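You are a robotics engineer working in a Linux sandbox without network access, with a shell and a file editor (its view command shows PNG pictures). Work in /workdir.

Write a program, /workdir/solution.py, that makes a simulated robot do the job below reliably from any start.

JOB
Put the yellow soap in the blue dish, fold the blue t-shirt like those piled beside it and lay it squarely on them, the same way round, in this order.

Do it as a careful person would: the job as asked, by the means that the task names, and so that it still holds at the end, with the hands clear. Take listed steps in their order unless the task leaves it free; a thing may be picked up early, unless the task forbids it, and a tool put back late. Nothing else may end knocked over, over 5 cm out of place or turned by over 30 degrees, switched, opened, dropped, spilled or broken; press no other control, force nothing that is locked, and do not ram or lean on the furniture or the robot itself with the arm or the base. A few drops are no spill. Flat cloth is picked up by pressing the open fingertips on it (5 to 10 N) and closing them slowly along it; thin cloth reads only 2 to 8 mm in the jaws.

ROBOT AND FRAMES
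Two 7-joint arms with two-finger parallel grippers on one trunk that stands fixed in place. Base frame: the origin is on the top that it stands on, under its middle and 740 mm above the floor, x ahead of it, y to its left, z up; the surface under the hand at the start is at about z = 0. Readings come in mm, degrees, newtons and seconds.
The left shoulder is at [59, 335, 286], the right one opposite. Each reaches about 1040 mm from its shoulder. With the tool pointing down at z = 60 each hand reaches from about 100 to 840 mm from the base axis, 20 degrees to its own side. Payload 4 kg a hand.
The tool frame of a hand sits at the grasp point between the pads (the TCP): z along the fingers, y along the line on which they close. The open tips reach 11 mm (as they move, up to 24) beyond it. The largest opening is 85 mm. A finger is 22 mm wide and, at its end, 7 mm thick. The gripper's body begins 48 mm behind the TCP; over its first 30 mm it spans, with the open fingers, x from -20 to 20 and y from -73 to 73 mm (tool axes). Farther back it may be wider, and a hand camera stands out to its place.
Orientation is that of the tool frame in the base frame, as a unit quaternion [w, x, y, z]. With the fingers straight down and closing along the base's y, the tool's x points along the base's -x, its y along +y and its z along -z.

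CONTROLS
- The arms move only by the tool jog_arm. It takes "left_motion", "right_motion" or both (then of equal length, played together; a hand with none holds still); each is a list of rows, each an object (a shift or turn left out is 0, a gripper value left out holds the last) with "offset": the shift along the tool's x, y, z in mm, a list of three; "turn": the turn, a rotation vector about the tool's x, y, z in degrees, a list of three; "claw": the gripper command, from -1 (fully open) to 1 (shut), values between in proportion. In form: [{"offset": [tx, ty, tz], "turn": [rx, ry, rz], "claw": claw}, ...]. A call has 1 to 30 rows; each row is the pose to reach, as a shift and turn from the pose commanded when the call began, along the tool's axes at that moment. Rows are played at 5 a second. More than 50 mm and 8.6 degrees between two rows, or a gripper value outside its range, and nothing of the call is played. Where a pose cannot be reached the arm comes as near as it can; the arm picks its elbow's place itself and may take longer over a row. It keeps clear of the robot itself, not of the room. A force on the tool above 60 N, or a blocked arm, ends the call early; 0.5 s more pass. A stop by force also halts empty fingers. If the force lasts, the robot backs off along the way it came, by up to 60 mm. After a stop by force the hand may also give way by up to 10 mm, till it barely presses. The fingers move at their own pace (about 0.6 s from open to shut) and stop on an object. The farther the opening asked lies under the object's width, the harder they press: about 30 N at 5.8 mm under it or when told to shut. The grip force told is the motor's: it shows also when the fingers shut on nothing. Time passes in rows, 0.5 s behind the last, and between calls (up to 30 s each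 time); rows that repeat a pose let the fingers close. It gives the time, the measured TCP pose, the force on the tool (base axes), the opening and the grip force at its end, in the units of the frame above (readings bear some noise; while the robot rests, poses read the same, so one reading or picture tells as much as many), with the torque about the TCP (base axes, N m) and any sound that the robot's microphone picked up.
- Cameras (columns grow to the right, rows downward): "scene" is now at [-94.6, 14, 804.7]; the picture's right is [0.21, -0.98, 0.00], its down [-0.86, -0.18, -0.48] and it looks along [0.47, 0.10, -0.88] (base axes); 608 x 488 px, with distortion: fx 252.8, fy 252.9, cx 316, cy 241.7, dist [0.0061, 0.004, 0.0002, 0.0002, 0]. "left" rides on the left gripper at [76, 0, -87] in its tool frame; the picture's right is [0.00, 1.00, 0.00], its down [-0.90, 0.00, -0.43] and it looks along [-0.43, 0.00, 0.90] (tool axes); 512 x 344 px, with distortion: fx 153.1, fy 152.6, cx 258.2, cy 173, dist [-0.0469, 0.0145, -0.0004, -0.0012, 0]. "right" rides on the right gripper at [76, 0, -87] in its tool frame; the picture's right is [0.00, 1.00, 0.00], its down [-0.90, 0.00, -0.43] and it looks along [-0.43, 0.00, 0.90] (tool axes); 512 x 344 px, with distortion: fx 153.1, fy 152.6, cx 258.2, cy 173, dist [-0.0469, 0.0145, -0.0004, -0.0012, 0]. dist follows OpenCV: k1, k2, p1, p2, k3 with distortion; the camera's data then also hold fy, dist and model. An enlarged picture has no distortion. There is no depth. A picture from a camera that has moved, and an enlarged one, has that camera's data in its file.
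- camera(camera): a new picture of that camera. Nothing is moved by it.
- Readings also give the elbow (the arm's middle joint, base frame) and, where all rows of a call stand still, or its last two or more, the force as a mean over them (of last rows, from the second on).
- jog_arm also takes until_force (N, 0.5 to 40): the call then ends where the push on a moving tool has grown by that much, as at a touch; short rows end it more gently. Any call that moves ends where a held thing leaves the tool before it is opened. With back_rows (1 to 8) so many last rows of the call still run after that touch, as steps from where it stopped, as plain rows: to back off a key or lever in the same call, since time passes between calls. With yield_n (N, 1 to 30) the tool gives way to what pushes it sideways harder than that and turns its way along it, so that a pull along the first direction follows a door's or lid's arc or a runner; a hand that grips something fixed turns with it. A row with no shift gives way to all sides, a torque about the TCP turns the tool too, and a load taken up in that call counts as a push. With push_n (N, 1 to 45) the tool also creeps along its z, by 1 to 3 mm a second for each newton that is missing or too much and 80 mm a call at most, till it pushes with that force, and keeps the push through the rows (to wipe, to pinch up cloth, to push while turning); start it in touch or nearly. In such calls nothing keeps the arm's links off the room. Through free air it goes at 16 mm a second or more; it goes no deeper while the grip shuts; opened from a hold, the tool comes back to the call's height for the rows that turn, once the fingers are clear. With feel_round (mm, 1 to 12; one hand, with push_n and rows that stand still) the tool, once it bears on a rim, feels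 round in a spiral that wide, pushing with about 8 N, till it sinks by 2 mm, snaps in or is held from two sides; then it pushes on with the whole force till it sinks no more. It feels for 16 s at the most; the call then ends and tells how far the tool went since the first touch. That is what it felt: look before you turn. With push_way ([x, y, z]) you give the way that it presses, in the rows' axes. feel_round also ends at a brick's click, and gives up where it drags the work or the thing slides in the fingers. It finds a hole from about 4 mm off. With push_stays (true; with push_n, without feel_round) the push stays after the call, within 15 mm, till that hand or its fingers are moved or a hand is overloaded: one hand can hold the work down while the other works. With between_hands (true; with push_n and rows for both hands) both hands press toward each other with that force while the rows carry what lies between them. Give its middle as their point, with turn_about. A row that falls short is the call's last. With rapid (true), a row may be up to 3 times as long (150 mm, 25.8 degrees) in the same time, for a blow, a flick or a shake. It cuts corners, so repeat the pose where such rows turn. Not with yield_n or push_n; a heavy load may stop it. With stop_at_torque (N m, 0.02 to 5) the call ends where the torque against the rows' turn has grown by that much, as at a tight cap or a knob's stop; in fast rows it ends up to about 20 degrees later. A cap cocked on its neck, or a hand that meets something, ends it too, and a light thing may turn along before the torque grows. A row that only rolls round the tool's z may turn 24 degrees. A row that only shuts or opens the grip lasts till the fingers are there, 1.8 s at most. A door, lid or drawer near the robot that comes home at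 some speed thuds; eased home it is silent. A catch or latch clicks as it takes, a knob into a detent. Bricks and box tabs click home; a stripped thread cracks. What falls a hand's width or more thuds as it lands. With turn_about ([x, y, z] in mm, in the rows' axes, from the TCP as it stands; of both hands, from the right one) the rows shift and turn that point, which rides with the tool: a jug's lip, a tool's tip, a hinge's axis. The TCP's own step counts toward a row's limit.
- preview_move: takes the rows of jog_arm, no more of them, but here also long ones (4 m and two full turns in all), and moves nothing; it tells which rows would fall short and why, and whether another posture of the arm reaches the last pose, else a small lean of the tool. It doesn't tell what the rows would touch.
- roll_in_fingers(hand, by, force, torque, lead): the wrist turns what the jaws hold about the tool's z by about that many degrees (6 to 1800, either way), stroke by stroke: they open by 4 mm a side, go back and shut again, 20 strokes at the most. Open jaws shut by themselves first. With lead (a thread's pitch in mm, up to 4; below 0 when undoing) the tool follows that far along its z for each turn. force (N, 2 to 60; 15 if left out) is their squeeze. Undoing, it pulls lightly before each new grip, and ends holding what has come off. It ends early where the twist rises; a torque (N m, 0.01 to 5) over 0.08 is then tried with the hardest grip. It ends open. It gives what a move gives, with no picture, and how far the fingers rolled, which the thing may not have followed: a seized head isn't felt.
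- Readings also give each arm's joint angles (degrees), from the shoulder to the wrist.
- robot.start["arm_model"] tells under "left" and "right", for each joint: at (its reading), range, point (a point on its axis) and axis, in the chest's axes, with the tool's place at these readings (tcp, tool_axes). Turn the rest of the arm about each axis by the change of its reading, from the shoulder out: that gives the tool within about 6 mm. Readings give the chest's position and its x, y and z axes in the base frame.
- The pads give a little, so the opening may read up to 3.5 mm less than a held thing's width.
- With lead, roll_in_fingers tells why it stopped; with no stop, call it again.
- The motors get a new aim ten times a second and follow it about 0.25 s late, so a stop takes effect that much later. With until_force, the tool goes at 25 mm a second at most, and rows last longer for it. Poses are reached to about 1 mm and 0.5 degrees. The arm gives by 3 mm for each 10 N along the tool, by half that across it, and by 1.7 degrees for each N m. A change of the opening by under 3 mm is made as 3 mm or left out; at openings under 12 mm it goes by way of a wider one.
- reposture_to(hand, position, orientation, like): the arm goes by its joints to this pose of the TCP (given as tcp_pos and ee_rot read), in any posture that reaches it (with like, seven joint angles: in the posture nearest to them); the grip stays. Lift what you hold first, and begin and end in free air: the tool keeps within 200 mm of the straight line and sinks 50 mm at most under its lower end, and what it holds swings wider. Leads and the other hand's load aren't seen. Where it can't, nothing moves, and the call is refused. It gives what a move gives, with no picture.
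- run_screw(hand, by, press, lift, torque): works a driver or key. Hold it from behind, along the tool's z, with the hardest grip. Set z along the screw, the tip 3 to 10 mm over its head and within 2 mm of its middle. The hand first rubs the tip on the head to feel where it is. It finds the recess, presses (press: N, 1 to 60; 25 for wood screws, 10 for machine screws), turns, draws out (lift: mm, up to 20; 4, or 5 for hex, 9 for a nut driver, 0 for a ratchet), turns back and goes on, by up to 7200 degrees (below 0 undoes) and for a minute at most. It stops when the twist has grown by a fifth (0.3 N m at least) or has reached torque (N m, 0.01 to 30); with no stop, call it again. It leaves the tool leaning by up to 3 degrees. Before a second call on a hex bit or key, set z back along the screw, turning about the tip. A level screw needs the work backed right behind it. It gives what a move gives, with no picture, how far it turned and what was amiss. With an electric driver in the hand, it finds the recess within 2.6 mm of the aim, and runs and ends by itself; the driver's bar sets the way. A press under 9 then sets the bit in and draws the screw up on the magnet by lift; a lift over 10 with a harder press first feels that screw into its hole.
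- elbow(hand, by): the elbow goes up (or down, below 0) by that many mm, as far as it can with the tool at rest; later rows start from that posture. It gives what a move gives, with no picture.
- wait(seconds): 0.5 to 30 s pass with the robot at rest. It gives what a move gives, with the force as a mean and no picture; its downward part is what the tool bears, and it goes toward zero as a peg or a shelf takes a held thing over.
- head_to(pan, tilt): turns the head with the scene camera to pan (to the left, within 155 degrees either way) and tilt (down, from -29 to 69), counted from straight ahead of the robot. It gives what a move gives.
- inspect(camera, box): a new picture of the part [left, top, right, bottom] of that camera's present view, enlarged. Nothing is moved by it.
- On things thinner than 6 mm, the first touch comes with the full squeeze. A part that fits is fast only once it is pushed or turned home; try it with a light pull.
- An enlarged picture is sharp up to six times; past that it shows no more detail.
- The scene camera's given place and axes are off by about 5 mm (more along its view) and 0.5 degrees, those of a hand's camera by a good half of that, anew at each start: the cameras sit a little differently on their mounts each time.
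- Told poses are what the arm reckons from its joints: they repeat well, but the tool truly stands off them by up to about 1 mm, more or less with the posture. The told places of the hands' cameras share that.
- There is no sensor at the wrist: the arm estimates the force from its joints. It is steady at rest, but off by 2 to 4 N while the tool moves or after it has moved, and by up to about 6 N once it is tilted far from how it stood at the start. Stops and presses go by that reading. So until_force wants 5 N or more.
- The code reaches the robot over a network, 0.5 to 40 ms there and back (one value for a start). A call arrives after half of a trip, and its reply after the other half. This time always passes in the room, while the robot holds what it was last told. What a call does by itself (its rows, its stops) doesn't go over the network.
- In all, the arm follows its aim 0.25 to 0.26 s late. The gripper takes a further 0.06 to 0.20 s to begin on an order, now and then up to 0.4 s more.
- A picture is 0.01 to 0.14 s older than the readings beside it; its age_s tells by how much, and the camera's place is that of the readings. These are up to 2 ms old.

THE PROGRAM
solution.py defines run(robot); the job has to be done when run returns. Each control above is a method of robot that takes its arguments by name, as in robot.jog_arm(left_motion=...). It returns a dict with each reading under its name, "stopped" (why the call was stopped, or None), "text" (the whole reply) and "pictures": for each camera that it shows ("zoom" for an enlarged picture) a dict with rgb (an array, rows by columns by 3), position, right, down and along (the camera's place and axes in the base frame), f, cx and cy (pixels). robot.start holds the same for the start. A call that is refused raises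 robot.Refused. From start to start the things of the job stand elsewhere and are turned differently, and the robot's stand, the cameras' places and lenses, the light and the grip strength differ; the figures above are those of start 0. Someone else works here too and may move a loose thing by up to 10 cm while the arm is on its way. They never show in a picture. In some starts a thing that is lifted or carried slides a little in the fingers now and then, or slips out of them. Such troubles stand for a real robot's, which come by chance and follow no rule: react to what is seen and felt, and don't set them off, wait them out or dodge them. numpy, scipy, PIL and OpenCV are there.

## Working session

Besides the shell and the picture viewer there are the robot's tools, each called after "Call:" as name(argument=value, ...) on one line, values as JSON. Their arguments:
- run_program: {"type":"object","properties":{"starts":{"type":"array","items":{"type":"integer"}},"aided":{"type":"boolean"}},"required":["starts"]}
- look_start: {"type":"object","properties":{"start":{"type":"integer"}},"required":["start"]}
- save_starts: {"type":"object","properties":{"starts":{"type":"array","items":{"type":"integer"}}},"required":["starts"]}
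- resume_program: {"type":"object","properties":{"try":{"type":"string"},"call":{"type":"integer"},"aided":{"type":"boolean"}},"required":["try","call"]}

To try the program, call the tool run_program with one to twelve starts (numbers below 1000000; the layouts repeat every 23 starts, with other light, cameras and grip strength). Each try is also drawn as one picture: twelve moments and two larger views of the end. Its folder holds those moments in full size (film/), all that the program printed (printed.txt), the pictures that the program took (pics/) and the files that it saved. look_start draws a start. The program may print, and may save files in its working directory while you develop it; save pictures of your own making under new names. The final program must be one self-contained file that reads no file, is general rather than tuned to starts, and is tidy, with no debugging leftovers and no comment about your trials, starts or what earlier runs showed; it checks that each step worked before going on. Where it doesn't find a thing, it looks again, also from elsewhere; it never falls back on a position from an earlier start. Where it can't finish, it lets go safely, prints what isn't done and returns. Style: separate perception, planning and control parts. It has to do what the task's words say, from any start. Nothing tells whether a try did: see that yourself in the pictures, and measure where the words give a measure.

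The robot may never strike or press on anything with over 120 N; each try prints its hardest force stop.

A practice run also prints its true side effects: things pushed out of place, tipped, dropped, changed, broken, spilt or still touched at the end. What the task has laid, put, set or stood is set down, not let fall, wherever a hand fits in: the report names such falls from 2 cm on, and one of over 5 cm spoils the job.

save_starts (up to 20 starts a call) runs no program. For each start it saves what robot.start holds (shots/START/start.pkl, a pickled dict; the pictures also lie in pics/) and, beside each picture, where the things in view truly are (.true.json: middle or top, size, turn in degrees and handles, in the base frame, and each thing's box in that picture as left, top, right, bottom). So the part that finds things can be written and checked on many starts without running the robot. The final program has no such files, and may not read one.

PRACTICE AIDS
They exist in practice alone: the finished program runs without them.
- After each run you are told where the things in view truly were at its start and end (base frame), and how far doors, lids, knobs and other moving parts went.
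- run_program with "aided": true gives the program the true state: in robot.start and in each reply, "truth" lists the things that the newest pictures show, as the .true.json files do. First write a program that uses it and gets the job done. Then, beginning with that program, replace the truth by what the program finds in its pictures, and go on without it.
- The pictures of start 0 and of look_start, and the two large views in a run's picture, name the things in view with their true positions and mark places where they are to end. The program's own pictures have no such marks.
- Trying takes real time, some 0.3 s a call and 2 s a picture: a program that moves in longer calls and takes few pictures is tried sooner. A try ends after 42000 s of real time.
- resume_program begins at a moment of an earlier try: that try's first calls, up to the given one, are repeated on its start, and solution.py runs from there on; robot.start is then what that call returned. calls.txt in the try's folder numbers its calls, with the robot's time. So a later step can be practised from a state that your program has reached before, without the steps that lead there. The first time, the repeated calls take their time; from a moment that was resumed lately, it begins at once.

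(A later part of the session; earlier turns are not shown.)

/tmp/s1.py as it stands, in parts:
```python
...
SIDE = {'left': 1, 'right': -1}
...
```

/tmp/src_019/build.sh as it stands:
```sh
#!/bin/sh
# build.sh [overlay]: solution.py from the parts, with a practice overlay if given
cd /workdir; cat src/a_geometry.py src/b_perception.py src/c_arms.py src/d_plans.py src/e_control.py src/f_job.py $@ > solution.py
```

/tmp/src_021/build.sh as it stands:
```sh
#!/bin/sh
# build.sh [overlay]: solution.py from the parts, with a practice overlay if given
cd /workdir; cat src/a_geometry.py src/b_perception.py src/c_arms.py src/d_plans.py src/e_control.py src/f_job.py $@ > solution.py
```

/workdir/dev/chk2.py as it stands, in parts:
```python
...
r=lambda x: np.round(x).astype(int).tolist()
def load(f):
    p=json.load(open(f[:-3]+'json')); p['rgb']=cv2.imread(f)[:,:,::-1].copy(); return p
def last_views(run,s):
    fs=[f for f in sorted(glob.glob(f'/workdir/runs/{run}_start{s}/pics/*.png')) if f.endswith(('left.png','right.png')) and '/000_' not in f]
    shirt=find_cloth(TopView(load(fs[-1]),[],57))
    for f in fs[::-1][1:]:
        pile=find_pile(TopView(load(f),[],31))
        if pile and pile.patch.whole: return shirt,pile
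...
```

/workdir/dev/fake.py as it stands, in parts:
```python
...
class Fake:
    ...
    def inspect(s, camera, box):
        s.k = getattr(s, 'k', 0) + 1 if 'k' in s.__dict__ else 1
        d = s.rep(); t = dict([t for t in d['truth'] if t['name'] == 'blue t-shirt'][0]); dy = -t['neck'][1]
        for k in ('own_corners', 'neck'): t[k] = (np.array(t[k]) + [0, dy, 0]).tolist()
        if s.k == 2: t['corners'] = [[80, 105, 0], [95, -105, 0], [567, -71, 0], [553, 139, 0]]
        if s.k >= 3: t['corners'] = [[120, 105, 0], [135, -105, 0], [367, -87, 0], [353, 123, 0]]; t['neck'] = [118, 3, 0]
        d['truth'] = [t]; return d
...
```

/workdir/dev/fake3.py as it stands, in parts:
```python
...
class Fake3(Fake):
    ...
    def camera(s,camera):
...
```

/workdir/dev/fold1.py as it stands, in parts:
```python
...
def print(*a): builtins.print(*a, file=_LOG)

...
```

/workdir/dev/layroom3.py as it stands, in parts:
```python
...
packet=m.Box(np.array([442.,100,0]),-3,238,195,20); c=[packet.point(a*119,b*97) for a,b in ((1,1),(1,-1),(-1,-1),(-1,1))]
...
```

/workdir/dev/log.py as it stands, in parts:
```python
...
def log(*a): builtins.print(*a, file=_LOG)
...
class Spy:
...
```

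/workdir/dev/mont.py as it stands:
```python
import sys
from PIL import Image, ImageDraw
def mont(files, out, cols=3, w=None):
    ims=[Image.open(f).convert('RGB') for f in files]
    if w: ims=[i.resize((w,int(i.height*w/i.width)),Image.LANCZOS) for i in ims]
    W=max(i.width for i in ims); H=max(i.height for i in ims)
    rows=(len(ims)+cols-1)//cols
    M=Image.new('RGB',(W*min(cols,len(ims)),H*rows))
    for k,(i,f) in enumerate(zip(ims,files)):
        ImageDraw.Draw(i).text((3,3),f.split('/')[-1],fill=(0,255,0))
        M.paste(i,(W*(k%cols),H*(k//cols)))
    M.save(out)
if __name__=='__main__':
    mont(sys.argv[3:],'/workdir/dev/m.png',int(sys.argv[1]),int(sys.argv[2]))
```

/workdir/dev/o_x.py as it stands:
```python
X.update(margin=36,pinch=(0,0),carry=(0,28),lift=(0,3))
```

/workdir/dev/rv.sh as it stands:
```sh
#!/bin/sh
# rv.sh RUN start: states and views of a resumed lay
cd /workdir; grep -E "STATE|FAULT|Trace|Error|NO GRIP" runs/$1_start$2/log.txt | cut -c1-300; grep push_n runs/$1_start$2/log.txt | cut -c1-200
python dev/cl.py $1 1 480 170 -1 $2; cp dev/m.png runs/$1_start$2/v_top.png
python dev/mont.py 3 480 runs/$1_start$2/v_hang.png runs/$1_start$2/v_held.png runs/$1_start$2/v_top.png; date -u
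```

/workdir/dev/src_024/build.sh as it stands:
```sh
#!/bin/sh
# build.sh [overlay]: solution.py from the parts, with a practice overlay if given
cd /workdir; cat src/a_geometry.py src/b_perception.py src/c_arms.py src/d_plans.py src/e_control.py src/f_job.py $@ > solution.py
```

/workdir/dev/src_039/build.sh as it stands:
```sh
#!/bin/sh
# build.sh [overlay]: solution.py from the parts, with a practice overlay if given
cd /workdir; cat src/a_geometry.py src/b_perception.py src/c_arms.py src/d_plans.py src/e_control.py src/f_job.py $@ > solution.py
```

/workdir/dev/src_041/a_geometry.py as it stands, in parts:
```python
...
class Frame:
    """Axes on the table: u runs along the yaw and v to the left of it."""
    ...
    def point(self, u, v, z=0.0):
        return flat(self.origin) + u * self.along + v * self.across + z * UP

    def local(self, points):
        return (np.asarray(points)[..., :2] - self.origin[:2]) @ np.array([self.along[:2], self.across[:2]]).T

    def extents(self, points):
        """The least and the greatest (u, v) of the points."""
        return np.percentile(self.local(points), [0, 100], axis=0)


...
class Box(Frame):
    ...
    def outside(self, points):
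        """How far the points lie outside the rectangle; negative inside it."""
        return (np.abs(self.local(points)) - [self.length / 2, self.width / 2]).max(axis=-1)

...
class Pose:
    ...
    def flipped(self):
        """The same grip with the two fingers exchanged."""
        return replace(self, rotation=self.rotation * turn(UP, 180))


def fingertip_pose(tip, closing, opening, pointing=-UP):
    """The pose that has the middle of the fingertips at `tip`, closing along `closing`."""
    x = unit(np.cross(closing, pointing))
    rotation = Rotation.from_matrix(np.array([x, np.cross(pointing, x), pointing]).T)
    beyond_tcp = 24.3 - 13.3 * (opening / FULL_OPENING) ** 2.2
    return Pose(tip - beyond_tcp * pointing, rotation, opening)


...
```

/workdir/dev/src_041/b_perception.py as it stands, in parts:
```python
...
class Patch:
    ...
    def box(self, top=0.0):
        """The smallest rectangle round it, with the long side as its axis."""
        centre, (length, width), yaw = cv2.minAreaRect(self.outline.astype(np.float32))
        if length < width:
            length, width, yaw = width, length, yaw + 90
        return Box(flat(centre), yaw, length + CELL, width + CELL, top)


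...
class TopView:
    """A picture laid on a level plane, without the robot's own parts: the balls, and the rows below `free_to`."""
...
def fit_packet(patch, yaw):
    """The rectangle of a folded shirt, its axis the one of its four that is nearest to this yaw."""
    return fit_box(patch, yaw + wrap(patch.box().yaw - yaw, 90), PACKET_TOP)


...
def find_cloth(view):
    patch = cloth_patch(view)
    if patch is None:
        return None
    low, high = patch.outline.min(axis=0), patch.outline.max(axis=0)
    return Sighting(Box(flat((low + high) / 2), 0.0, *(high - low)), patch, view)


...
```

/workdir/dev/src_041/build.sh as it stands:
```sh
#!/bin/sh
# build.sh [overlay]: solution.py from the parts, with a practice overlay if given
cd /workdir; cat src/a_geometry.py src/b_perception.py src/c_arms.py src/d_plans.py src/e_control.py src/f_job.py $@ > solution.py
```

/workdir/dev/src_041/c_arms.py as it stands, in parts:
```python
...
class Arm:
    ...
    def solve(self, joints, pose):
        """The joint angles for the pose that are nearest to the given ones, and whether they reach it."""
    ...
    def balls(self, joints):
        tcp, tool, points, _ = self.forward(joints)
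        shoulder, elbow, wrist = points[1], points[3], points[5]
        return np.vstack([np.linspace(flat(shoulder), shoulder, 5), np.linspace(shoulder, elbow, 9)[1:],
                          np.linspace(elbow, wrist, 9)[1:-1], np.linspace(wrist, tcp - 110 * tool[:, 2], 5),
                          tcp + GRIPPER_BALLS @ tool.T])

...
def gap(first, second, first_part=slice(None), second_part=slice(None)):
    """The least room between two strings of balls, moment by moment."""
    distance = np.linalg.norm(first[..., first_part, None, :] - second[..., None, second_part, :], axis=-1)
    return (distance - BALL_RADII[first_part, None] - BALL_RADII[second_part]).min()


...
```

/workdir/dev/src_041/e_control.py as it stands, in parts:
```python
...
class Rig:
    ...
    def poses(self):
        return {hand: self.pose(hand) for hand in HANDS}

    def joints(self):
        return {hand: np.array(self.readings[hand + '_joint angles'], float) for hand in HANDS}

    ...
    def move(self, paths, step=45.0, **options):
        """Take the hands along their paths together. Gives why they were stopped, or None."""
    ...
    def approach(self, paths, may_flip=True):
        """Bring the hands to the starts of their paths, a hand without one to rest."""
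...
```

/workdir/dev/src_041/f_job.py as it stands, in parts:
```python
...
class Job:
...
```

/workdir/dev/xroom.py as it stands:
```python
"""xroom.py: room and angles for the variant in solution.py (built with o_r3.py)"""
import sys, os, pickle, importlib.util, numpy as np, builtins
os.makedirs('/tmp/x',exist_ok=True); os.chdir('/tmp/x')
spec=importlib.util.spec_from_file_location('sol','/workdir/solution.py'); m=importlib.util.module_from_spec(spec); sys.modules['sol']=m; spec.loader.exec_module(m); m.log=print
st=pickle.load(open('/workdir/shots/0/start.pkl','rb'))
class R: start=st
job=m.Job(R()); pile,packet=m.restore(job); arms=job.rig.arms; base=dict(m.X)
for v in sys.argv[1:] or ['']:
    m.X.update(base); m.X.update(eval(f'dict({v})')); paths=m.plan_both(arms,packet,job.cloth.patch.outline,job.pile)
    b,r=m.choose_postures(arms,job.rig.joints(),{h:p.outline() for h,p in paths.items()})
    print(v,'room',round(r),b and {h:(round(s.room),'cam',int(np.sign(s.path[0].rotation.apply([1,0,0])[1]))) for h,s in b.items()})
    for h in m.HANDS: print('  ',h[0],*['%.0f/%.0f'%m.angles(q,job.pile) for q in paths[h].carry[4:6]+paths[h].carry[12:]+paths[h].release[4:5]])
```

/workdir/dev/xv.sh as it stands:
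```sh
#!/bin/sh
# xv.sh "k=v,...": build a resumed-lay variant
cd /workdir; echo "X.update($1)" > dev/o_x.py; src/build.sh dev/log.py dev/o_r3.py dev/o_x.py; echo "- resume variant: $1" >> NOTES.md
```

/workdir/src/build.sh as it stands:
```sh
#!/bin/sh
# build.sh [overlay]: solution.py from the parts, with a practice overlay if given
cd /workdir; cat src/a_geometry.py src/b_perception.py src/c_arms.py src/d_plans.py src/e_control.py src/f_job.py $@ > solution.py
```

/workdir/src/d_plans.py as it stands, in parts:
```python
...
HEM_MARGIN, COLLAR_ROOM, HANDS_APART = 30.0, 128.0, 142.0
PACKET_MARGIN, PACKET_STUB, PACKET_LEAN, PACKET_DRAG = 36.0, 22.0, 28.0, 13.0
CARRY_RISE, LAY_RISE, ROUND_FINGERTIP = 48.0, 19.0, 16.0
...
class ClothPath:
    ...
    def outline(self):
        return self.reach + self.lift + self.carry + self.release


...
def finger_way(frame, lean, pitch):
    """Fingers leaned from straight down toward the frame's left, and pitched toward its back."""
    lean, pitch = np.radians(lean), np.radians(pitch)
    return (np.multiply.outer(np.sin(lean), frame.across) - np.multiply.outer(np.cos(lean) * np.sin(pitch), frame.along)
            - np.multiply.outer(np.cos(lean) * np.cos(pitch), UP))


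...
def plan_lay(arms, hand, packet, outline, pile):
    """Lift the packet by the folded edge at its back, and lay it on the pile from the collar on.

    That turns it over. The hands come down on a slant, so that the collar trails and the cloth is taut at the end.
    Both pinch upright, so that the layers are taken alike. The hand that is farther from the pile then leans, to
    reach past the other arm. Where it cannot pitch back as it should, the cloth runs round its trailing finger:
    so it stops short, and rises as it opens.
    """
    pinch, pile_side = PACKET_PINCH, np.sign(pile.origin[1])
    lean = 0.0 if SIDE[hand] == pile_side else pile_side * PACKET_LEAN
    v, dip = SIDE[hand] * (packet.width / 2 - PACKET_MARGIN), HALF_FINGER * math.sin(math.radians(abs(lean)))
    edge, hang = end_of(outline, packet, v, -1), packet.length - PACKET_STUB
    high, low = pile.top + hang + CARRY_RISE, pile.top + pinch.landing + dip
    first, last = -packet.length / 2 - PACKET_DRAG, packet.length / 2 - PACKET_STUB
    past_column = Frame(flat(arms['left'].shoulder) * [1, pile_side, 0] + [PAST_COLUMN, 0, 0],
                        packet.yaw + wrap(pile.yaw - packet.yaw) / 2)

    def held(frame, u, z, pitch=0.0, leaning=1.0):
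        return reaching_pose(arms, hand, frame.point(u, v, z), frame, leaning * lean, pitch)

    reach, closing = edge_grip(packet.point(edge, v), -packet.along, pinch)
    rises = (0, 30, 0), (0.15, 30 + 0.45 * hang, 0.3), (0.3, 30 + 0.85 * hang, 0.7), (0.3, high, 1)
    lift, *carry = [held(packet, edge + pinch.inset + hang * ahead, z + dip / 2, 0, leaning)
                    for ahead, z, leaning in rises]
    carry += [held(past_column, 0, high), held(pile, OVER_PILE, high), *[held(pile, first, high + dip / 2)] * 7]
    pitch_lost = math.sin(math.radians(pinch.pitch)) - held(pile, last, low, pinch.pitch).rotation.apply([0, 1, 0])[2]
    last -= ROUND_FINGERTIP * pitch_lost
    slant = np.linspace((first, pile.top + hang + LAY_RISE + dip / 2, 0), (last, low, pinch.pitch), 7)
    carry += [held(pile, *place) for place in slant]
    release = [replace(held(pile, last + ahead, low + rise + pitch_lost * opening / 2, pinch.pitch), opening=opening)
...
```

```bash
cd /workdir; python - <<'E'
p='src/d_plans.py'; s=open(p).read()
s=s.replace("PACKET_MARGIN, PACKET_STUB, PACKET_LEAN, PACKET_DRAG = 36.0, 22.0, 28.0, 13.0","PACKET_MARGIN, PACKET_STUB, PACKET_DRAG = 36.0, 22.0, 13.0\nPINCH_SPLAY, PACKET_LEAN = 10.0, 28.0")
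s=s.replace("Both pinch upright, so that the layers are taken alike. The hand that is farther from the pile then leans, to\n    reach past the other arm. Where it cannot pitch back as it should, the cloth runs round its trailing finger:\n    so it stops short, and rises as it opens.",
"They pinch nearly upright and as mirror images, so that both take the layers alike. The hand that is farther from\n    the pile then leans, to reach past the other arm. Where it cannot pitch back as it should, the cloth runs round\n    its trailing finger: so it stops short, and rises as it opens.")
s=s.replace("    lean = 0.0 if SIDE[hand] == pile_side else pile_side * PACKET_LEAN\n","    splay, lean = -SIDE[hand] * PINCH_SPLAY, 0.0 if SIDE[hand] == pile_side else pile_side * PACKET_LEAN\n")
s=s.replace("frame, leaning * lean, pitch)","frame, splay + leaning * (lean - splay), pitch)")
s=s.replace("-packet.along, pinch)\n    rises","-packet.along, pinch, finger_way(packet, splay, 0))\n    rises")
open(p,'w').write(s)
E
src/build.sh; cp solution.py /tmp/s1.py; (python dev/layroom3.py /tmp/s1.py > /tmp/r1.txt &  python dev/layroom3.py /tmp/s1.py PINCH_SPLAY=12 > /tmp/r0.txt; wait); cat /tmp/r1.txt; echo; cat /tmp/r0.txt
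```

```text
220 L13 pile 253,561 yaw -32: room 15 {'l': (81, 1), 'r': (97, 1)} (R 28/26 L -0/30)
219 L12 pile 242,545 yaw -23: room 15 {'l': (81, 1), 'r': (97, 1)} (R 28/26 L -0/30)
210 L3 pile 266,539 yaw -22: room 15 {'l': (81, 1), 'r': (97, 1)} (R 28/26 L -0/30)
222 L15 pile 269,561 yaw -21: room 15 {'l': (81, 1), 'r': (97, 1)} (R 28/26 L 0/30)
213 L6 pile 266,516 yaw -16: room 15 {'l': (81, 1), 'r': (97, 1)} (R 28/26 L -0/30)
209 L2 pile 268,545 yaw -14: room 15 {'l': (81, 1), 'r': (97, 1)} (R 30/26 L -0/30)
205 L21 pile 209,525 yaw -10: room 15 {'l': (81, 1), 'r': (97, 1)} (R 28/26 L 0/30)
211 L4 pile 226,540 yaw -9: room 15 {'l': (81, 1), 'r': (97, 1)} (R 30/24 L 0/30)
214 L7 pile 265,472 yaw -7: room 15 {'l': (81, 1), 'r': (97, 1)} (R 28/26 L 0/30)
223 L16 pile 227,518 yaw -7: room 15 {'l': (81, 1), 'r': (97, 1)} (R 30/26 L -0/30)
200 L16 pile 225,518 yaw -6: room 15 {'l': (81, 1), 'r': (97, 1)} (R 30/26 L 0/30)
216 L9 pile 250,516 yaw -4: room 15 {'l': (81, 1), 'r': (97, 1)} (R 32/20 L -0/30)
206 L22 pile 248,487 yaw -4: room 15 {'l': (81, 1), 'r': (97, 1)} (R 30/26 L -0/30)
204 L20 pile 206,520 yaw -1: room 15 {'l': (81, 1), 'r': (97, 1)} (R 32/22 L 0/30)
217 L10 pile 215,532 yaw -0: room 15 {'l': (81, 1), 'r': (97, 1)} (R 34/18 L 0/30)
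207 L0 pile 195,527 yaw 3: room 15 {'l': (81, 1), 'r': (97, 1)} (R 34/18 L -0/30)
218 L11 pile 252,531 yaw 4: room 31 {'l': (81, 1), 'r': (31, -1)} (R 40/14 L 0/30)
208 L1 pile 230,549 yaw 8: room 26 {'l': (81, 1), 'r': (32, -1)} (R 42/9 L -0/30)
202 L18 pile 236,543 yaw 10: room 38 {'l': (81, 1), 'r': (39, -1)} (R 42/6 L -0/30)
215 L8 pile 260,533 yaw 13: room 39 {'l': (80, 1), 'r': (50, -1)} (R 40/0 L -0/30)
221 L14 pile 216,527 yaw 14: room 31 {'l': (81, 1), 'r': (32, -1)} (R 38/5 L -0/30)
203 L19 pile 246,544 yaw 14: room 39 {'l': (81, 1), 'r': (51, -1)} (R 40/-2 L 0/30)
201 L17 pile 246,553 yaw 22: room 37 {'l': (75, 1), 'r': (45, -1)} (R 40/-11 L -0/30)
212 L5 pile 248,545 yaw 31: room 46 {'l': (72, 1), 'r': (76, -1)} (R 38/-17 L 0/30)

220 L13 pile 253,561 yaw -32: room 23 {'l': (73, 1), 'r': (97, 1)} (R 28/26 L -0/30)
219 L12 pile 242,545 yaw -23: room 22 {'l': (78, 1), 'r': (97, 1)} (R 28/26 L -0/30)
210 L3 pile 266,539 yaw -22: room 22 {'l': (78, 1), 'r': (97, 1)} (R 28/26 L -0/30)
222 L15 pile 269,561 yaw -21: room 23 {'l': (78, 1), 'r': (97, 1)} (R 28/26 L 0/30)
213 L6 pile 266,516 yaw -16: room 23 {'l': (78, 1), 'r': (97, 1)} (R 28/26 L -0/30)
209 L2 pile 268,545 yaw -14: room 23 {'l': (78, 1), 'r': (97, 1)} (R 30/26 L -0/30)
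205 L21 pile 209,525 yaw -10: room 23 {'l': (78, 1), 'r': (97, 1)} (R 28/26 L 0/30)
211 L4 pile 226,540 yaw -9: room 23 {'l': (78, 1), 'r': (97, 1)} (R 30/24 L 0/30)
214 L7 pile 265,472 yaw -7: room 23 {'l': (78, 1), 'r': (97, 1)} (R 28/26 L 0/30)
223 L16 pile 227,518 yaw -7: room 23 {'l': (78, 1), 'r': (97, 1)} (R 30/26 L -0/30)
200 L16 pile 225,518 yaw -6: room 23 {'l': (78, 1), 'r': (97, 1)} (R 30/26 L 0/30)
216 L9 pile 250,516 yaw -4: room 23 {'l': (78, 1), 'r': (97, 1)} (R 32/20 L -0/30)
206 L22 pile 248,487 yaw -4: room 23 {'l': (78, 1), 'r': (97, 1)} (R 30/26 L -0/30)
204 L20 pile 206,520 yaw -1: room 23 {'l': (78, 1), 'r': (97, 1)} (R 32/22 L 0/30)
217 L10 pile 215,532 yaw -0: room 23 {'l': (78, 1), 'r': (97, 1)} (R 34/18 L 0/30)
207 L0 pile 195,527 yaw 3: room 23 {'l': (78, 1), 'r': (97, 1)} (R 34/18 L -0/30)
218 L11 pile 252,531 yaw 4: room 32 {'l': (78, 1), 'r': (32, -1)} (R 40/14 L 0/30)
208 L1 pile 230,549 yaw 8: room 23 {'l': (78, 1), 'r': (97, 1)} (R 42/9 L -0/30)
202 L18 pile 236,543 yaw 10: room 38 {'l': (78, 1), 'r': (40, -1)} (R 42/6 L -0/30)
215 L8 pile 260,533 yaw 13: room 39 {'l': (78, 1), 'r': (51, -1)} (R 40/0 L -0/30)
221 L14 pile 216,527 yaw 14: room 30 {'l': (78, 1), 'r': (33, -1)} (R 38/5 L -0/30)
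203 L19 pile 246,544 yaw 14: room 39 {'l': (78, 1), 'r': (52, -1)} (R 40/-2 L 0/30)
201 L17 pile 246,553 yaw 22: room 37 {'l': (76, 1), 'r': (48, -1)} (R 40/-11 L -0/30)
212 L5 pile 248,545 yaw 31: room 47 {'l': (70, 1), 'r': (50, -1)} (R 38/-17 L 0/30)
```

```bash
cd /workdir; sed -i 's/PINCH_SPLAY, PACKET_LEAN = 10.0, 28.0/PINCH_SPLAY, PACKET_LEAN = 12.0, 28.0/' src/d_plans.py; dev/xv.sh "margin=36,pinch=(-12,12),carry=(0,28),lift=(0,3)"; python dev/xroom.py
```

```text
RESTORED [ 2.3 -3.2  0. ] Box(origin=array([245.60389439, 553.72149431,   0.        ]), yaw=22.255034317501096, length=np.float64(234.50921132263142), width=np.float64(211.0928134445847), top=41.0) Box(origin=array([431.87237989,  99.19542394,   0.        ]), yaw=-3.6841771689057357, length=np.float64(237.19888531159472), width=np.float64(196.4355980752026), top=20.0)
 room 37 {'left': (72, 'cam', 1), 'right': (47, 'cam', -1)}
   l 0/0 0/0 0/0 0/4 0/10 0/14 0/20 0/24 0/30 0/30
   r 36/-22 34/6 32/6 30/0 32/0 38/4 38/-2 38/-8 42/-12 44/-22
```

Call:
resume_program(try="041_start247", call=104, aided=true)

```text
start 247: the program ran to its end; ended at 345 s after 19 calls; force stops 0; side effects: none; picture: runs/045_start247/film.png
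truly, at the start (base frame, mm): yellow soap middle [522.0, 422.0, 15.0], turned 103.0 degrees; stain soap dish top [495.0, 570.0, 4.0], turned 90.0 degrees; blue t-shirt middle [301.0, 69.0, 2.0], its own corners (two of the hem, then the upper outer ends) [[547.0, 270.0, 2.0], [573.0, -94.0, 3.0], [194.0, -213.0, 3.0], [155.0, 334.0, 3.0]], the middle of its top edge [78.0, 54.0, 2.0], 100% lying open; blue dish middle [495.0, 570.0, 11.0], turned 90.0 degrees; folded red t-shirt middle [246.0, 552.0, 31.0], turned 113.0 degrees; folded white t-shirt middle [244.0, 558.0, 10.0], turned 111.0 degrees
truly, at the end (base frame, mm): yellow soap middle [496.0, 568.0, 19.0], turned 180.0 degrees; stain soap dish top [495.0, 570.0, 4.0], turned 90.0 degrees; blue t-shirt middle [254.0, 557.0, 56.0], its own corners (two of the hem, then the upper outer ends) [[178.0, 479.0, 59.0], [154.0, 556.0, 47.0], [206.0, 509.0, 65.0], [208.0, 569.0, 52.0]], the middle of its top edge [137.0, 507.0, 42.0], 28% lying open; folded red t-shirt middle [246.0, 552.0, 31.0], turned 113.0 degrees; folded white t-shirt middle [244.0, 558.0, 10.0], turned 111.0 degrees; blue dish middle [495.0, 570.0, 11.0], turned 90.0 degrees
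```

```bash
cd /workdir; dev/rv.sh 045 247; grep STATE runs/044_start247/log.txt | cut -c1-300; src/build.sh
```

```text
STATE table tips [-111, 61, 10] [-104, -61, 9] w 54.0 54.5 neck [106, 0, 2] own [124, -23, 2] [108, 30, 5] [-1, -52, 10] [13, 60, 10] top 31.0
STATE hang tips [-131, 63, 304] [-132, -63, 308] w 7.7 7.2 neck [-164, -3, 89] own [-140, -27, 95] [-131, 32, 96] [-156, -34, 164] [-134, 49, 171] top 333.0
STATE held tips [97, 60, 59] [82, -63, 64] w 7.7 7.2 neck [-117, -2, 42] own [-90, -43, 61] [-84, 37, 47] [-52, -26, 65] [-29, 29, 52] top 90.0
FAULT None
STATE end neck [-118, -2, 42] own [-91, -44, 59] [-84, 37, 47] [-54, -26, 65] [-29, 28, 52] top 82.0
6 jog t=310.2 real=190 L[350, 169, 32] F[-2, 0, 8] w=7.9 g=10.5 R[350, 41, 33] F[-2, 1, 8] w=7.9 g=21.7 E302 push_n 
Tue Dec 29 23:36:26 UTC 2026
STATE table tips [-112, 63, 7] [-103, -61, 8] w 54.0 54.5 neck [106, 1, 2] own [124, -23, 2] [108, 30, 5] [0, -52, 10] [13, 60, 10] top 31.0
STATE hang tips [-131, 62, 303] [-132, -63, 306] w 6.0 7.2 neck [-135, -11, 92] own [-120, -32, 96] [-144, 36, 92] [-143, -50, 179] [-136, 52, 177] top 334.0
STATE held tips [96, 61, 59] [82, -61, 66] w 6.0 7.2 neck [-118, -7, 41] own [-76, -40, 56] [-88, 37, 50] [-45, -40, 73] [-26, 43, 61] top 95.0
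STATE end neck [-120, -8, 41] own [-77, -39, 55] [-89, 38, 49] [-47, -39, 73] [-27, 43, 62] top 83.0
```

View /workdir/dev/m.png

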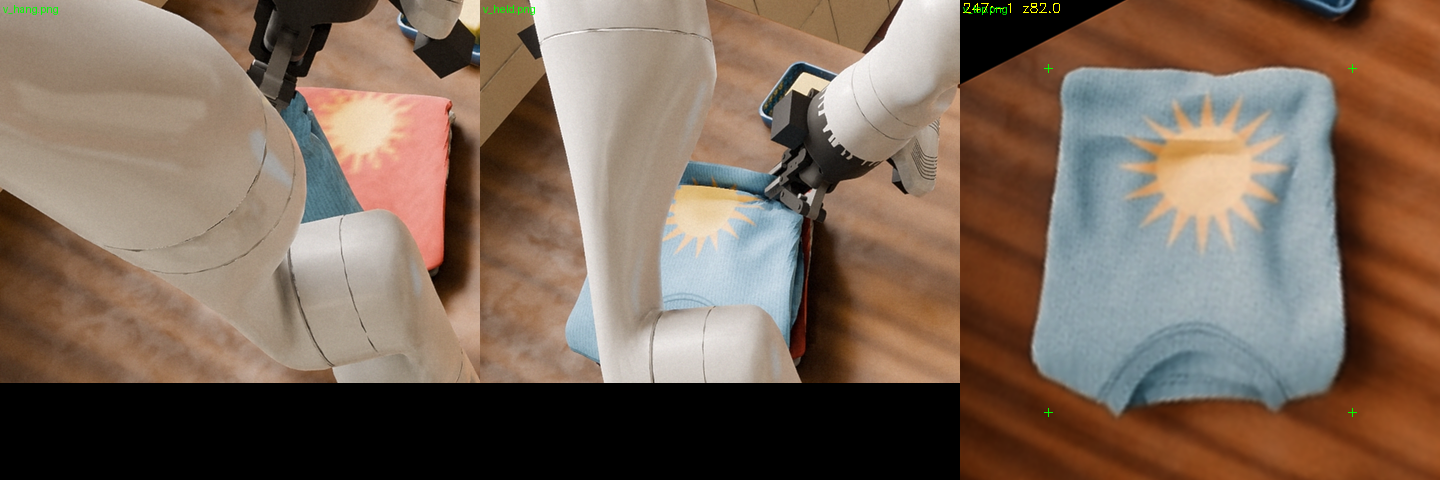

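```bash
cd /workdir; cat dev/chk2.py; cat dev/shape.py; ls runs/045_start247/pics
```

```text
"""chk2.py RUN starts: find_fault on the saved pictures (works for unaided runs too)"""
import sys, glob, json, pickle
sys.path.insert(0,'/workdir/dev')
exec(open('/workdir/src/a_geometry.py').read()+open('/workdir/src/b_perception.py').read()+open('/workdir/dev/extra.py').read())
r=lambda x: np.round(x).astype(int).tolist()
def load(f):
    p=json.load(open(f[:-3]+'json')); p['rgb']=cv2.imread(f)[:,:,::-1].copy(); return p
def last_views(run,s):
    fs=[f for f in sorted(glob.glob(f'/workdir/runs/{run}_start{s}/pics/*.png')) if f.endswith(('left.png','right.png')) and '/000_' not in f]
    shirt=find_cloth(TopView(load(fs[-1]),[],57))
    for f in fs[::-1][1:]:
        pile=find_pile(TopView(load(f),[],31))
        if pile and pile.patch.whole: return shirt,pile
if __name__=='__main__':
  for s in sys.argv[2:]:
    shirt,pile=last_views(sys.argv[1],s); b=fit_packet(shirt.patch,pile.box.yaw); o=shirt.patch.outline
    E=pile.box.extents(pile.patch.outline); low,high=pile.box.extents(o)-E
    print(s,'pile',r(E[1]-E[0]),'low',r(low),'high',r(high),'size',r(high-low),'fit',r([b.length,b.width]),r([b.length-pile.box.length,b.width-pile.box.width]),'yaw',r(b.yaw-pile.box.yaw),'stick',r(b.outside(o[b.local(o)[:,0]>-b.length/2]).max()),find_fault(shirt,pile))
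"""shape.py RUNS: outline measures of the finished packets, from the last pictures"""
import sys, glob; sys.path.insert(0,'/workdir/dev')
from chk2 import *
for run in sys.argv[1:]:
    T=[]
    for d in sorted(glob.glob(f'/workdir/runs/{run}_start*')):
        s=d.split('start')[-1]; shirt,pile=last_views(run,s); b=fit_packet(shirt.patch,pile.box.yaw); o=pile.box.local(shirt.patch.outline)
        def side(u,sg):
            m=(np.abs(o[:,0]-u)<14)&(sg*o[:,1]>0); return np.percentile(sg*o[m,1],80)
        R=[side(u,-1) for u in (90,0,-70)]; L=[side(u,1) for u in (90,0,-70)]; mb=shirt.patch.box(); E=pile.box.extents(pile.patch.outline); e=pile.box.extents(shirt.patch.outline)-E
        row=[R[0]+L[0],R[1]+L[1],R[2]+L[2],R[2]-R[0],L[2]-L[0],b.yaw-pile.box.yaw,b.outside(shirt.patch.outline[b.local(shirt.patch.outline)[:,0]>-b.length/2]).max(),100*shirt.patch.area/mb.length/mb.width,np.abs(e).max(),e[1,0]-e[0,0],e[1,1]-e[0,1]]
        T.append(row); print(run,s,*[f'{x:6.0f}' for x in row])
    T=np.array(T); print('       ',*[f'{k:>6}' for k in 'wfold wmid wcol flareR flareL skew stick fill edge dlen dwid'.split()]); print('mean   ',*[f'{x:6.1f}' for x in T.mean(0)]); print('sd     ',*[f'{x:6.1f}' for x in T.std(0)]); print()
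136_left.json
136_left.png
142_zoom.json
142_zoom.png
147_zoom.json
147_zoom.png
150_zoom.json
150_zoom.png
158_left.json
158_left.png
```

```bash
cd /workdir; cat > dev/shape1.py <<'E'
"""shape1.py SRC RUNS: outline measures of resumed lays against the source run's pile"""
import sys, glob; sys.path.insert(0,'/workdir/dev')
from chk2 import *
src,s=sys.argv[1].split(':'); _,pile=last_views(src,s); print('pile',r([pile.box.length,pile.box.width]),r(np.ptp(pile.box.extents(pile.patch.outline),axis=0)))
print('   ',*[f'{k:>6}' for k in 'wfold wmid wcol flareR flareL skew stick fill edge dlen dwid'.split()])
for run in sys.argv[2:]:
    f=sorted(glob.glob(f'/workdir/runs/{run}_start{s}/pics/*left.png'))[-1]; shirt=find_cloth(TopView(load(f),[],57))
    b=fit_packet(shirt.patch,pile.box.yaw); o=pile.box.local(shirt.patch.outline)
    def side(u,sg):
        m=(np.abs(o[:,0]-u)<14)&(sg*o[:,1]>0); return np.percentile(sg*o[m,1],80)
    R=[side(u,-1) for u in (90,0,-70)]; L=[side(u,1) for u in (90,0,-70)]; mb=shirt.patch.box(); E=pile.box.extents(pile.patch.outline); e=pile.box.extents(shirt.patch.outline)-E
    row=[R[0]+L[0],R[1]+L[1],R[2]+L[2],R[2]-R[0],L[2]-L[0],b.yaw-pile.box.yaw,b.outside(shirt.patch.outline[b.local(shirt.patch.outline)[:,0]>-b.length/2]).max(),100*shirt.patch.area/mb.length/mb.width,np.abs(e).max(),e[1,0]-e[0,0],e[1,1]-e[0,1]]
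    print(run,*[f'{x:6.0f}' for x in row])
E
python dev/shape1.py 041:247 041 042 043 044 045; python dev/shape.py 039 041 | grep -E "wfold|mean|sd"
```

```text
pile [235, 211] [239, 216]
     wfold   wmid   wcol flareR flareL   skew  stick   fill   edge   dlen   dwid
041    189    205    222     32      1      2     15     85     14     12      8
042    191    210    218     29     -2      1     12     86     13     14      6
043    194    213    220     23      2      0     12     86     12     13      9
044    197    202    204      6      1      1      3     92      6      9    -10
045    196    209    224     10     18     -1      9     86     10      8      9
         wfold   wmid   wcol flareR flareL   skew  stick   fill   edge   dlen   dwid
mean     192.9  204.2  212.3   13.2    6.3    1.1    7.8   88.4    9.6   14.7    1.5
sd         7.1    8.4    7.3    7.1    7.3    2.4    3.5    1.8    2.2    5.2    6.7
         wfold   wmid   wcol flareR flareL   skew  stick   fill   edge   dlen   dwid
mean     192.0  201.9  211.4   14.1    5.3    0.7    7.7   88.2   12.4   15.1   -0.5
sd         9.8   10.2   11.2    8.6    3.6    2.9    3.5    1.9    3.6    5.5    8.8
```

```bash
cd /workdir; dev/xv.sh "margin=33,pinch=(0,16),carry=(0,38),lift=(0,3)"; python dev/xroom.py
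```

```text
RESTORED [ 2.3 -3.2  0. ] Box(origin=array([245.60389439, 553.72149431,   0.        ]), yaw=22.255034317501096, length=np.float64(234.50921132263142), width=np.float64(211.0928134445847), top=41.0) Box(origin=array([431.87237989,  99.19542394,   0.        ]), yaw=-3.6841771689057357, length=np.float64(237.19888531159472), width=np.float64(196.4355980752026), top=20.0)
 room 36 {'left': (57, 'cam', 1), 'right': (52, 'cam', -1)}
   l 0/0 0/0 0/0 0/4 0/10 0/14 0/20 0/24 0/30 0/30
   r 46/-10 38/8 38/8 38/4 38/10 42/8 44/4 48/0 48/-8 48/-20
```

Call:
resume_program(try="041_start247", call=104, aided=true)

```text
start 247: the program ran to its end; ended at 346 s after 19 calls; force stops 0; side effects: none; picture: runs/046_start247/film.png
truly, at the start (base frame, mm): yellow soap middle [522.0, 422.0, 15.0], turned 103.0 degrees; stain soap dish top [495.0, 570.0, 4.0], turned 90.0 degrees; blue t-shirt middle [301.0, 69.0, 2.0], its own corners (two of the hem, then the upper outer ends) [[547.0, 270.0, 2.0], [573.0, -94.0, 3.0], [194.0, -213.0, 3.0], [155.0, 334.0, 3.0]], the middle of its top edge [78.0, 54.0, 2.0], 100% lying open; blue dish middle [495.0, 570.0, 11.0], turned 90.0 degrees; folded red t-shirt middle [246.0, 552.0, 31.0], turned 113.0 degrees; folded white t-shirt middle [244.0, 558.0, 10.0], turned 111.0 degrees
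truly, at the end (base frame, mm): yellow soap middle [496.0, 568.0, 19.0], turned 180.0 degrees; stain soap dish top [495.0, 570.0, 4.0], turned 90.0 degrees; blue t-shirt middle [253.0, 552.0, 57.0], its own corners (two of the hem, then the upper outer ends) [[177.0, 480.0, 52.0], [161.0, 546.0, 50.0], [210.0, 501.0, 71.0], [204.0, 573.0, 50.0]], the middle of its top edge [138.0, 496.0, 38.0], 27% lying open; folded red t-shirt middle [246.0, 552.0, 31.0], turned 113.0 degrees; folded white t-shirt middle [244.0, 558.0, 10.0], turned 111.0 degrees; blue dish middle [495.0, 570.0, 11.0], turned 90.0 degrees
```

```bash
cd /workdir; dev/rv.sh 046 247; python dev/shape1.py 041:247 042 044 045 046; python dev/mont.py 3 480 runs/044_start247/v_top.png runs/045_start247/v_top.png runs/046_start247/v_top.png; src/build.sh
```

```text
STATE table tips [-112, 65, 8] [-103, -64, 10] w 54.5 54.5 neck [106, 0, 2] own [124, -23, 2] [108, 30, 5] [-1, -52, 10] [13, 60, 10] top 32.0
STATE hang tips [-131, 65, 304] [-132, -66, 309] w 7.7 7.9 neck [-161, -17, 83] own [-135, -40, 98] [-131, 18, 98] [-152, -41, 163] [-135, 48, 172] top 331.0
STATE held tips [97, 64, 59] [84, -65, 66] w 7.7 7.9 neck [-121, -12, 39] own [-91, -42, 53] [-80, 25, 51] [-52, -35, 72] [-31, 34, 50] top 89.0
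FAULT None
STATE end neck [-121, -13, 38] own [-91, -42, 52] [-81, 25, 50] [-53, -35, 71] [-31, 34, 50] top 80.0
6 jog t=310.9 real=195 L[348, 169, 31] F[-1, -1, 8] w=8.4 g=10.1 R[348, 36, 33] F[-1, 1, 8] w=8.9 g=12.3 E290 push_n 
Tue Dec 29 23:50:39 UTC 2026
pile [235, 211] [239, 216]
     wfold   wmid   wcol flareR flareL   skew  stick   fill   edge   dlen   dwid
042    191    210    218     29     -2      1     12     86     13     14      6
044    197    202    204      6      1      1      3     92      6      9    -10
045    196    209    224     10     18     -1      9     86     10      8      9
046    198    205    214     16      0      2      7     90      8     11     -1
```

View /workdir/dev/m.png

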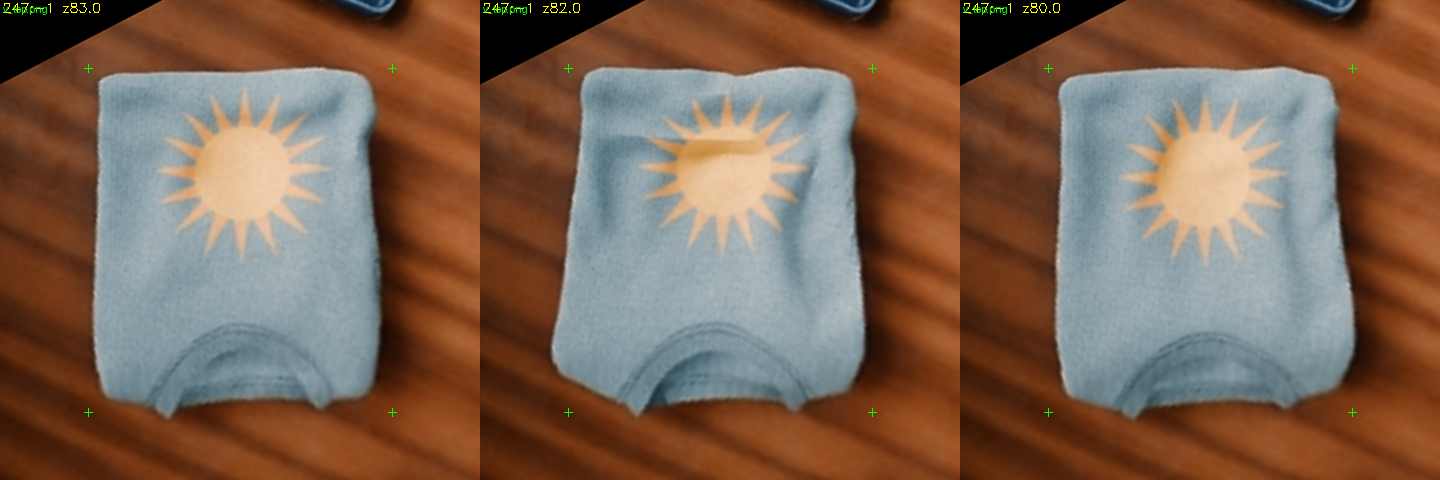

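```bash
cd /workdir; cat dev/log.py | head -60; cat > dev/o_gap.py <<'E'
def run(robot):
    try:
        job = Job(robot); rig = job.rig; F = Frame(np.array([400., 100, 0]), 0)
        def pose(v, lean, z=160, opening=54):
            p = fingertip_pose(F.point(0, v, z), -F.along, opening, finger_way(F, lean, 0))
            return p if p.rotation.apply([1, 0, 0])[1] > 0 else p.flipped()
        rig.approach({'left': [pose(61, 0)], 'right': [pose(-61, 28)]}, may_flip=False)
        for apart in (122, 130, 138, 146):
            rig.move({'left': [pose(61, 0)], 'right': [pose(61 - apart, 28)]})
            leans = list(range(26, -12, -2))
            reply = robot.preview_move(right_motion=[rig.row('right', pose(61 - apart, l)) for l in leans])
            log(apart, leans, reply['text'])
            log('   model', [round(gap(rig.arms['left'].balls(rig.joints()['left']), rig.arms['right'].balls(rig.arms['right'].solve(rig.joints()['right'], pose(61 - apart, l))[0]))) for l in leans])
    except Exception: log(traceback.format_exc())
E
src/build.sh dev/log.py dev/o_gap.py
```

```text
# ---- practice overlay: logging
import time, pickle, builtins, traceback, os
T0 = time.time(); _LOG = open('log.txt', 'w', buffering=1); TRUTH = {}; STATE = {'n': 0}
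def log(*a): builtins.print(*a, file=_LOG)
def rr(x): return np.round(np.asarray(x, float)).astype(int).tolist()
class Spy:
    def __init__(s, r): s.r = r; s.start = r.start; s.Refused = r.Refused
    def __getattr__(s, k):
        def call(**kw):
            STATE['n'] += 1
            try: rep = getattr(s.r, k)(**kw)
            except s.r.Refused as e:
                log(STATE['n'], k, 'REFUSED', e); raise
            for t in rep.get('truth') or []: TRUTH[t['name']] = t
            if 'clock' in rep and k != 'camera':
                hs = [h for h in HANDS if h + '_motion' in kw or kw.get('hand') == h]
                log(STATE['n'], k[:3], f"t={rep['clock']} real={time.time()-T0:.0f}", *[f"{h[0].upper()}{rr(rep[h+'_tcp_pos'])} F{rr(rep[h+'_wrist_force'])} w={rep[h+'_grip_width']} g={rep[h+'_finger_force']}" for h in hs], f"E{round(rep['left_elbow'][0])}",
                    *[x for x in kw if 'motion' not in x and k == 'jog_arm'], rep['stopped'] or '', *[l for l in rep['text'].split('\n') if 'reach' in l or 'short' in l or 'would' in l or 'ound' in l])
            return rep
        return call
_locate = Job.locate
def locate(self, name, *a, **k):
    s = _locate(self, name, *a, **k); b = s.box
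    t = TRUTH.get({'pile': 'folded red t-shirt', 'dish': 'blue dish', 'soap': 'yellow soap'}.get(name, name))
    log('SEEN', name, rr(b.origin[:2]), rr([b.yaw, b.length, b.width]), 'truth', t and {k: (rr(v) if not isinstance(v, str) else v) for k, v in t.items() if k != 'name' and not isinstance(v, dict)})
    if 't-shirt' in name:
        STATE['v'] = STATE.get('v', 0) + 1
        pickle.dump({'picture': s.view.picture, 'balls': s.view.balls, 'height': s.view.height, 'truth': dict(TRUTH), 'box': (b.origin, b.yaw)}, open(f'cloth{STATE["v"]}.pkl', 'wb'))
    return s
Job.locate = locate
def which(robot):
    for s in range(20):
        if np.allclose(pickle.load(open(f'/workdir/shots/{s}/start.pkl', 'rb'))['left_tcp_pos'], robot.start['left_tcp_pos'], atol=1): return s
def snap(rig, name, cam='scene'):
    if 'Fake' in type(rig.robot.r).__name__: return
    p = rig.robot.camera(camera=cam)['pictures'][cam]; cv2.imwrite(f'v_{name}.png', p['rgb'][:, :, ::-1])
def zoom_at(rig, name, point, half=60, cam='scene'):
    if 'Fake' in type(rig.robot.r).__name__: return
    p = rig.robot.start['pictures'][cam]; d = point - np.array(p['position'])
    c = p['cx'] + p['f'] * (d @ p['right']) / (d @ p['along']); r = p['cy'] + p['f'] * (d @ p['down']) / (d @ p['along'])
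    p = rig.robot.inspect(camera=cam, box=[max(int(c - half), 0), max(int(r - half), 0), int(c + half), int(r + half)])['pictures']['zoom']; cv2.imwrite(f'v_{name}.png', p['rgb'][:, :, ::-1])
def tips(rig): return {h: p.position + 24 * p.rotation.apply(UP) for h, p in rig.poses().items()}
def sample(rig, name, frame=None):
    T = tips(rig); mid = (T['left'] + T['right']) / 2
    zoom_at(rig, name, mid - 100 * UP, 80); t = TRUTH.get('blue t-shirt')
    F = frame or Frame(mid, azimuth(T['left'] - T['right']) - 90)
    if t and 'neck' in t: log('SAMPLE', name, rig.readings['clock'], 'tips', *[rr([*F.local(T[h]), T[h][2]]) for h in HANDS], 'neck', rr([*F.local(np.array(t['neck'])), t['neck'][2]]), 'own', *[rr([*F.local(np.array(q)), q[2]]) for q in t['own_corners']])
```

Call:
run_program(starts=[0], aided=true)

```text
start 0: the program ran to its end; ended at 15 s after 12 calls; force stops 0; side effects: none; picture: runs/047_start0/film.png
truly, at the start (base frame, mm): yellow soap middle [492.0, 411.0, 15.0], turned 65.0 degrees; stain soap dish top [495.0, 570.0, 4.0], turned 90.0 degrees; blue t-shirt middle [301.0, 69.0, 2.0], its own corners (two of the hem, then the upper outer ends) [[547.0, 269.0, 2.0], [573.0, -94.0, 3.0], [193.0, -213.0, 3.0], [155.0, 334.0, 3.0]], the middle of its top edge [78.0, 54.0, 2.0], 100% lying open; blue dish middle [495.0, 570.0, 11.0], turned 90.0 degrees; folded red t-shirt middle [199.0, 526.0, 31.0], turned 95.0 degrees; folded white t-shirt middle [197.0, 531.0, 10.0], turned 92.0 degrees
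truly, at the end (base frame, mm): yellow soap middle [492.0, 411.0, 15.0], turned 65.0 degrees; stain soap dish top [495.0, 570.0, 4.0], turned 90.0 degrees; blue t-shirt middle [301.0, 69.0, 2.0], its own corners (two of the hem, then the upper outer ends) [[547.0, 269.0, 2.0], [573.0, -94.0, 3.0], [193.0, -213.0, 3.0], [155.0, 334.0, 3.0]], the middle of its top edge [78.0, 54.0, 2.0], 100% lying open; folded red t-shirt middle [199.0, 526.0, 31.0], turned 95.0 degrees
```

```bash
cd /workdir; src/build.sh; d=$(ls -d runs/*_start0 | tail -1); echo $d; cat $d/log.txt | cut -c1-1500
```

```text
runs/047_start0
122 [26, 24, 22, 20, 18, 16, 14, 12, 10, 8, 6, 4, 2, 0, -2, -4, -6, -8, -10] right hand would fall short: row 17, 18, 19 (row 17: the arm would meet the other arm; short by 1.0 mm and 3.0 degrees; no clear posture reaches the last pose from here; it does with the tool turned by [0.0, 15.0, -3.0] degrees about the base axes)
   model [28, 23, 19, 14, 9, 5, 0, -4, -9, -13, -17, -21, -24, -27, -30, -32, -34, -35, -38]
130 [26, 24, 22, 20, 18, 16, 14, 12, 10, 8, 6, 4, 2, 0, -2, -4, -6, -8, -10] right hand would fall short: row 18, 19 (row 18: the arm would meet the other arm; short by 1.0 mm and 4.0 degrees; no clear posture reaches the last pose from here; it does with the tool turned by [0.0, 15.0, -3.0] degrees about the base axes)
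   model [37, 32, 27, 23, 18, 13, 9, 4, 0, -4, -8, -12, -16, -19, -22, -25, -27, -28, -31]
138 [26, 24, 22, 20, 18, 16, 14, 12, 10, 8, 6, 4, 2, 0, -2, -4, -6, -8, -10] every row is in reach
   model [44, 39, 34, 29, 25, 20, 15, 11, 6, 2, -2, -6, -10, -13, -16, -19, -21, -23, -25]
146 [26, 24, 22, 20, 18, 16, 14, 12, 10, 8, 6, 4, 2, 0, -2, -4, -6, -8, -10] every row is in reach
   model [52, 47, 43, 38, 33, 29, 24, 20, 15, 11, 7, 3, -1, -4, -7, -10, -13, -15, -16]
```

```bash
cd /workdir; cat > dev/o_gap.py <<'E'
def run(robot):
    try:
        job = Job(Spy(robot)); rig = job.rig
        for name, origin in (('a', [300., 14, 0]),):
            F = Frame(np.array(origin), 0)
            def pose(v, lean, z=450, opening=54):
                p = fingertip_pose(F.point(0, v, z), -F.along, opening, finger_way(F, lean, 0))
                return p if p.rotation.apply([1, 0, 0])[1] > 0 else p.flipped()
            rig.approach({'left': [pose(80, 0)], 'right': [pose(-80, 20)]}, may_flip=False)
            rig.move({'left': [pose(80, 0)] * 2, 'right': [pose(-80, 0)] * 2})
            rig.readings = robot.head_to(pan=0, tilt=40)
            p = robot.camera(camera='scene')['pictures']['scene']; d = F.point(0, 0, 560) - np.array(p['position'])
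            c = p['cx'] + p['f'] * (d @ p['right']) / (d @ p['along']); r = p['cy'] + p['f'] * (d @ p['down']) / (d @ p['along'])
            z = robot.inspect(camera='scene', box=[int(c - 110), int(r - 90), int(c + 110), int(r + 90)])['pictures']['zoom']
            cv2.imwrite('v_gap.png', z['rgb'][:, :, ::-1]); pickle.dump((z, rig.poses()['left'].position, rig.poses()['right'].position), open('gap.pkl', 'wb'))
    except Exception: log(traceback.format_exc())
E
src/build.sh dev/log.py dev/o_gap.py
```

```text
(no output)
```

Call:
run_program(starts=[0], aided=true)

```text
start 0: the program ran to its end; ended at 21 s after 8 calls; force stops 0; side effects: none; picture: runs/048_start0/film.png
truly, at the start (base frame, mm): yellow soap middle [492.0, 411.0, 15.0], turned 65.0 degrees; stain soap dish top [495.0, 570.0, 4.0], turned 90.0 degrees; blue t-shirt middle [301.0, 69.0, 2.0], its own corners (two of the hem, then the upper outer ends) [[547.0, 269.0, 2.0], [573.0, -94.0, 3.0], [193.0, -213.0, 3.0], [155.0, 334.0, 3.0]], the middle of its top edge [78.0, 54.0, 2.0], 100% lying open; blue dish middle [495.0, 570.0, 11.0], turned 90.0 degrees; folded red t-shirt middle [199.0, 526.0, 31.0], turned 95.0 degrees; folded white t-shirt middle [197.0, 531.0, 10.0], turned 92.0 degrees
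truly, at the end (base frame, mm): yellow soap middle [492.0, 411.0, 15.0], turned 65.0 degrees; stain soap dish top [495.0, 570.0, 4.0], turned 90.0 degrees; blue t-shirt middle [301.0, 69.0, 2.0], its own corners (two of the hem, then the upper outer ends) [[547.0, 269.0, 2.0], [573.0, -94.0, 3.0], [193.0, -213.0, 3.0], [155.0, 334.0, 3.0]], the middle of its top edge [78.0, 54.0, 2.0], 100% lying open
```

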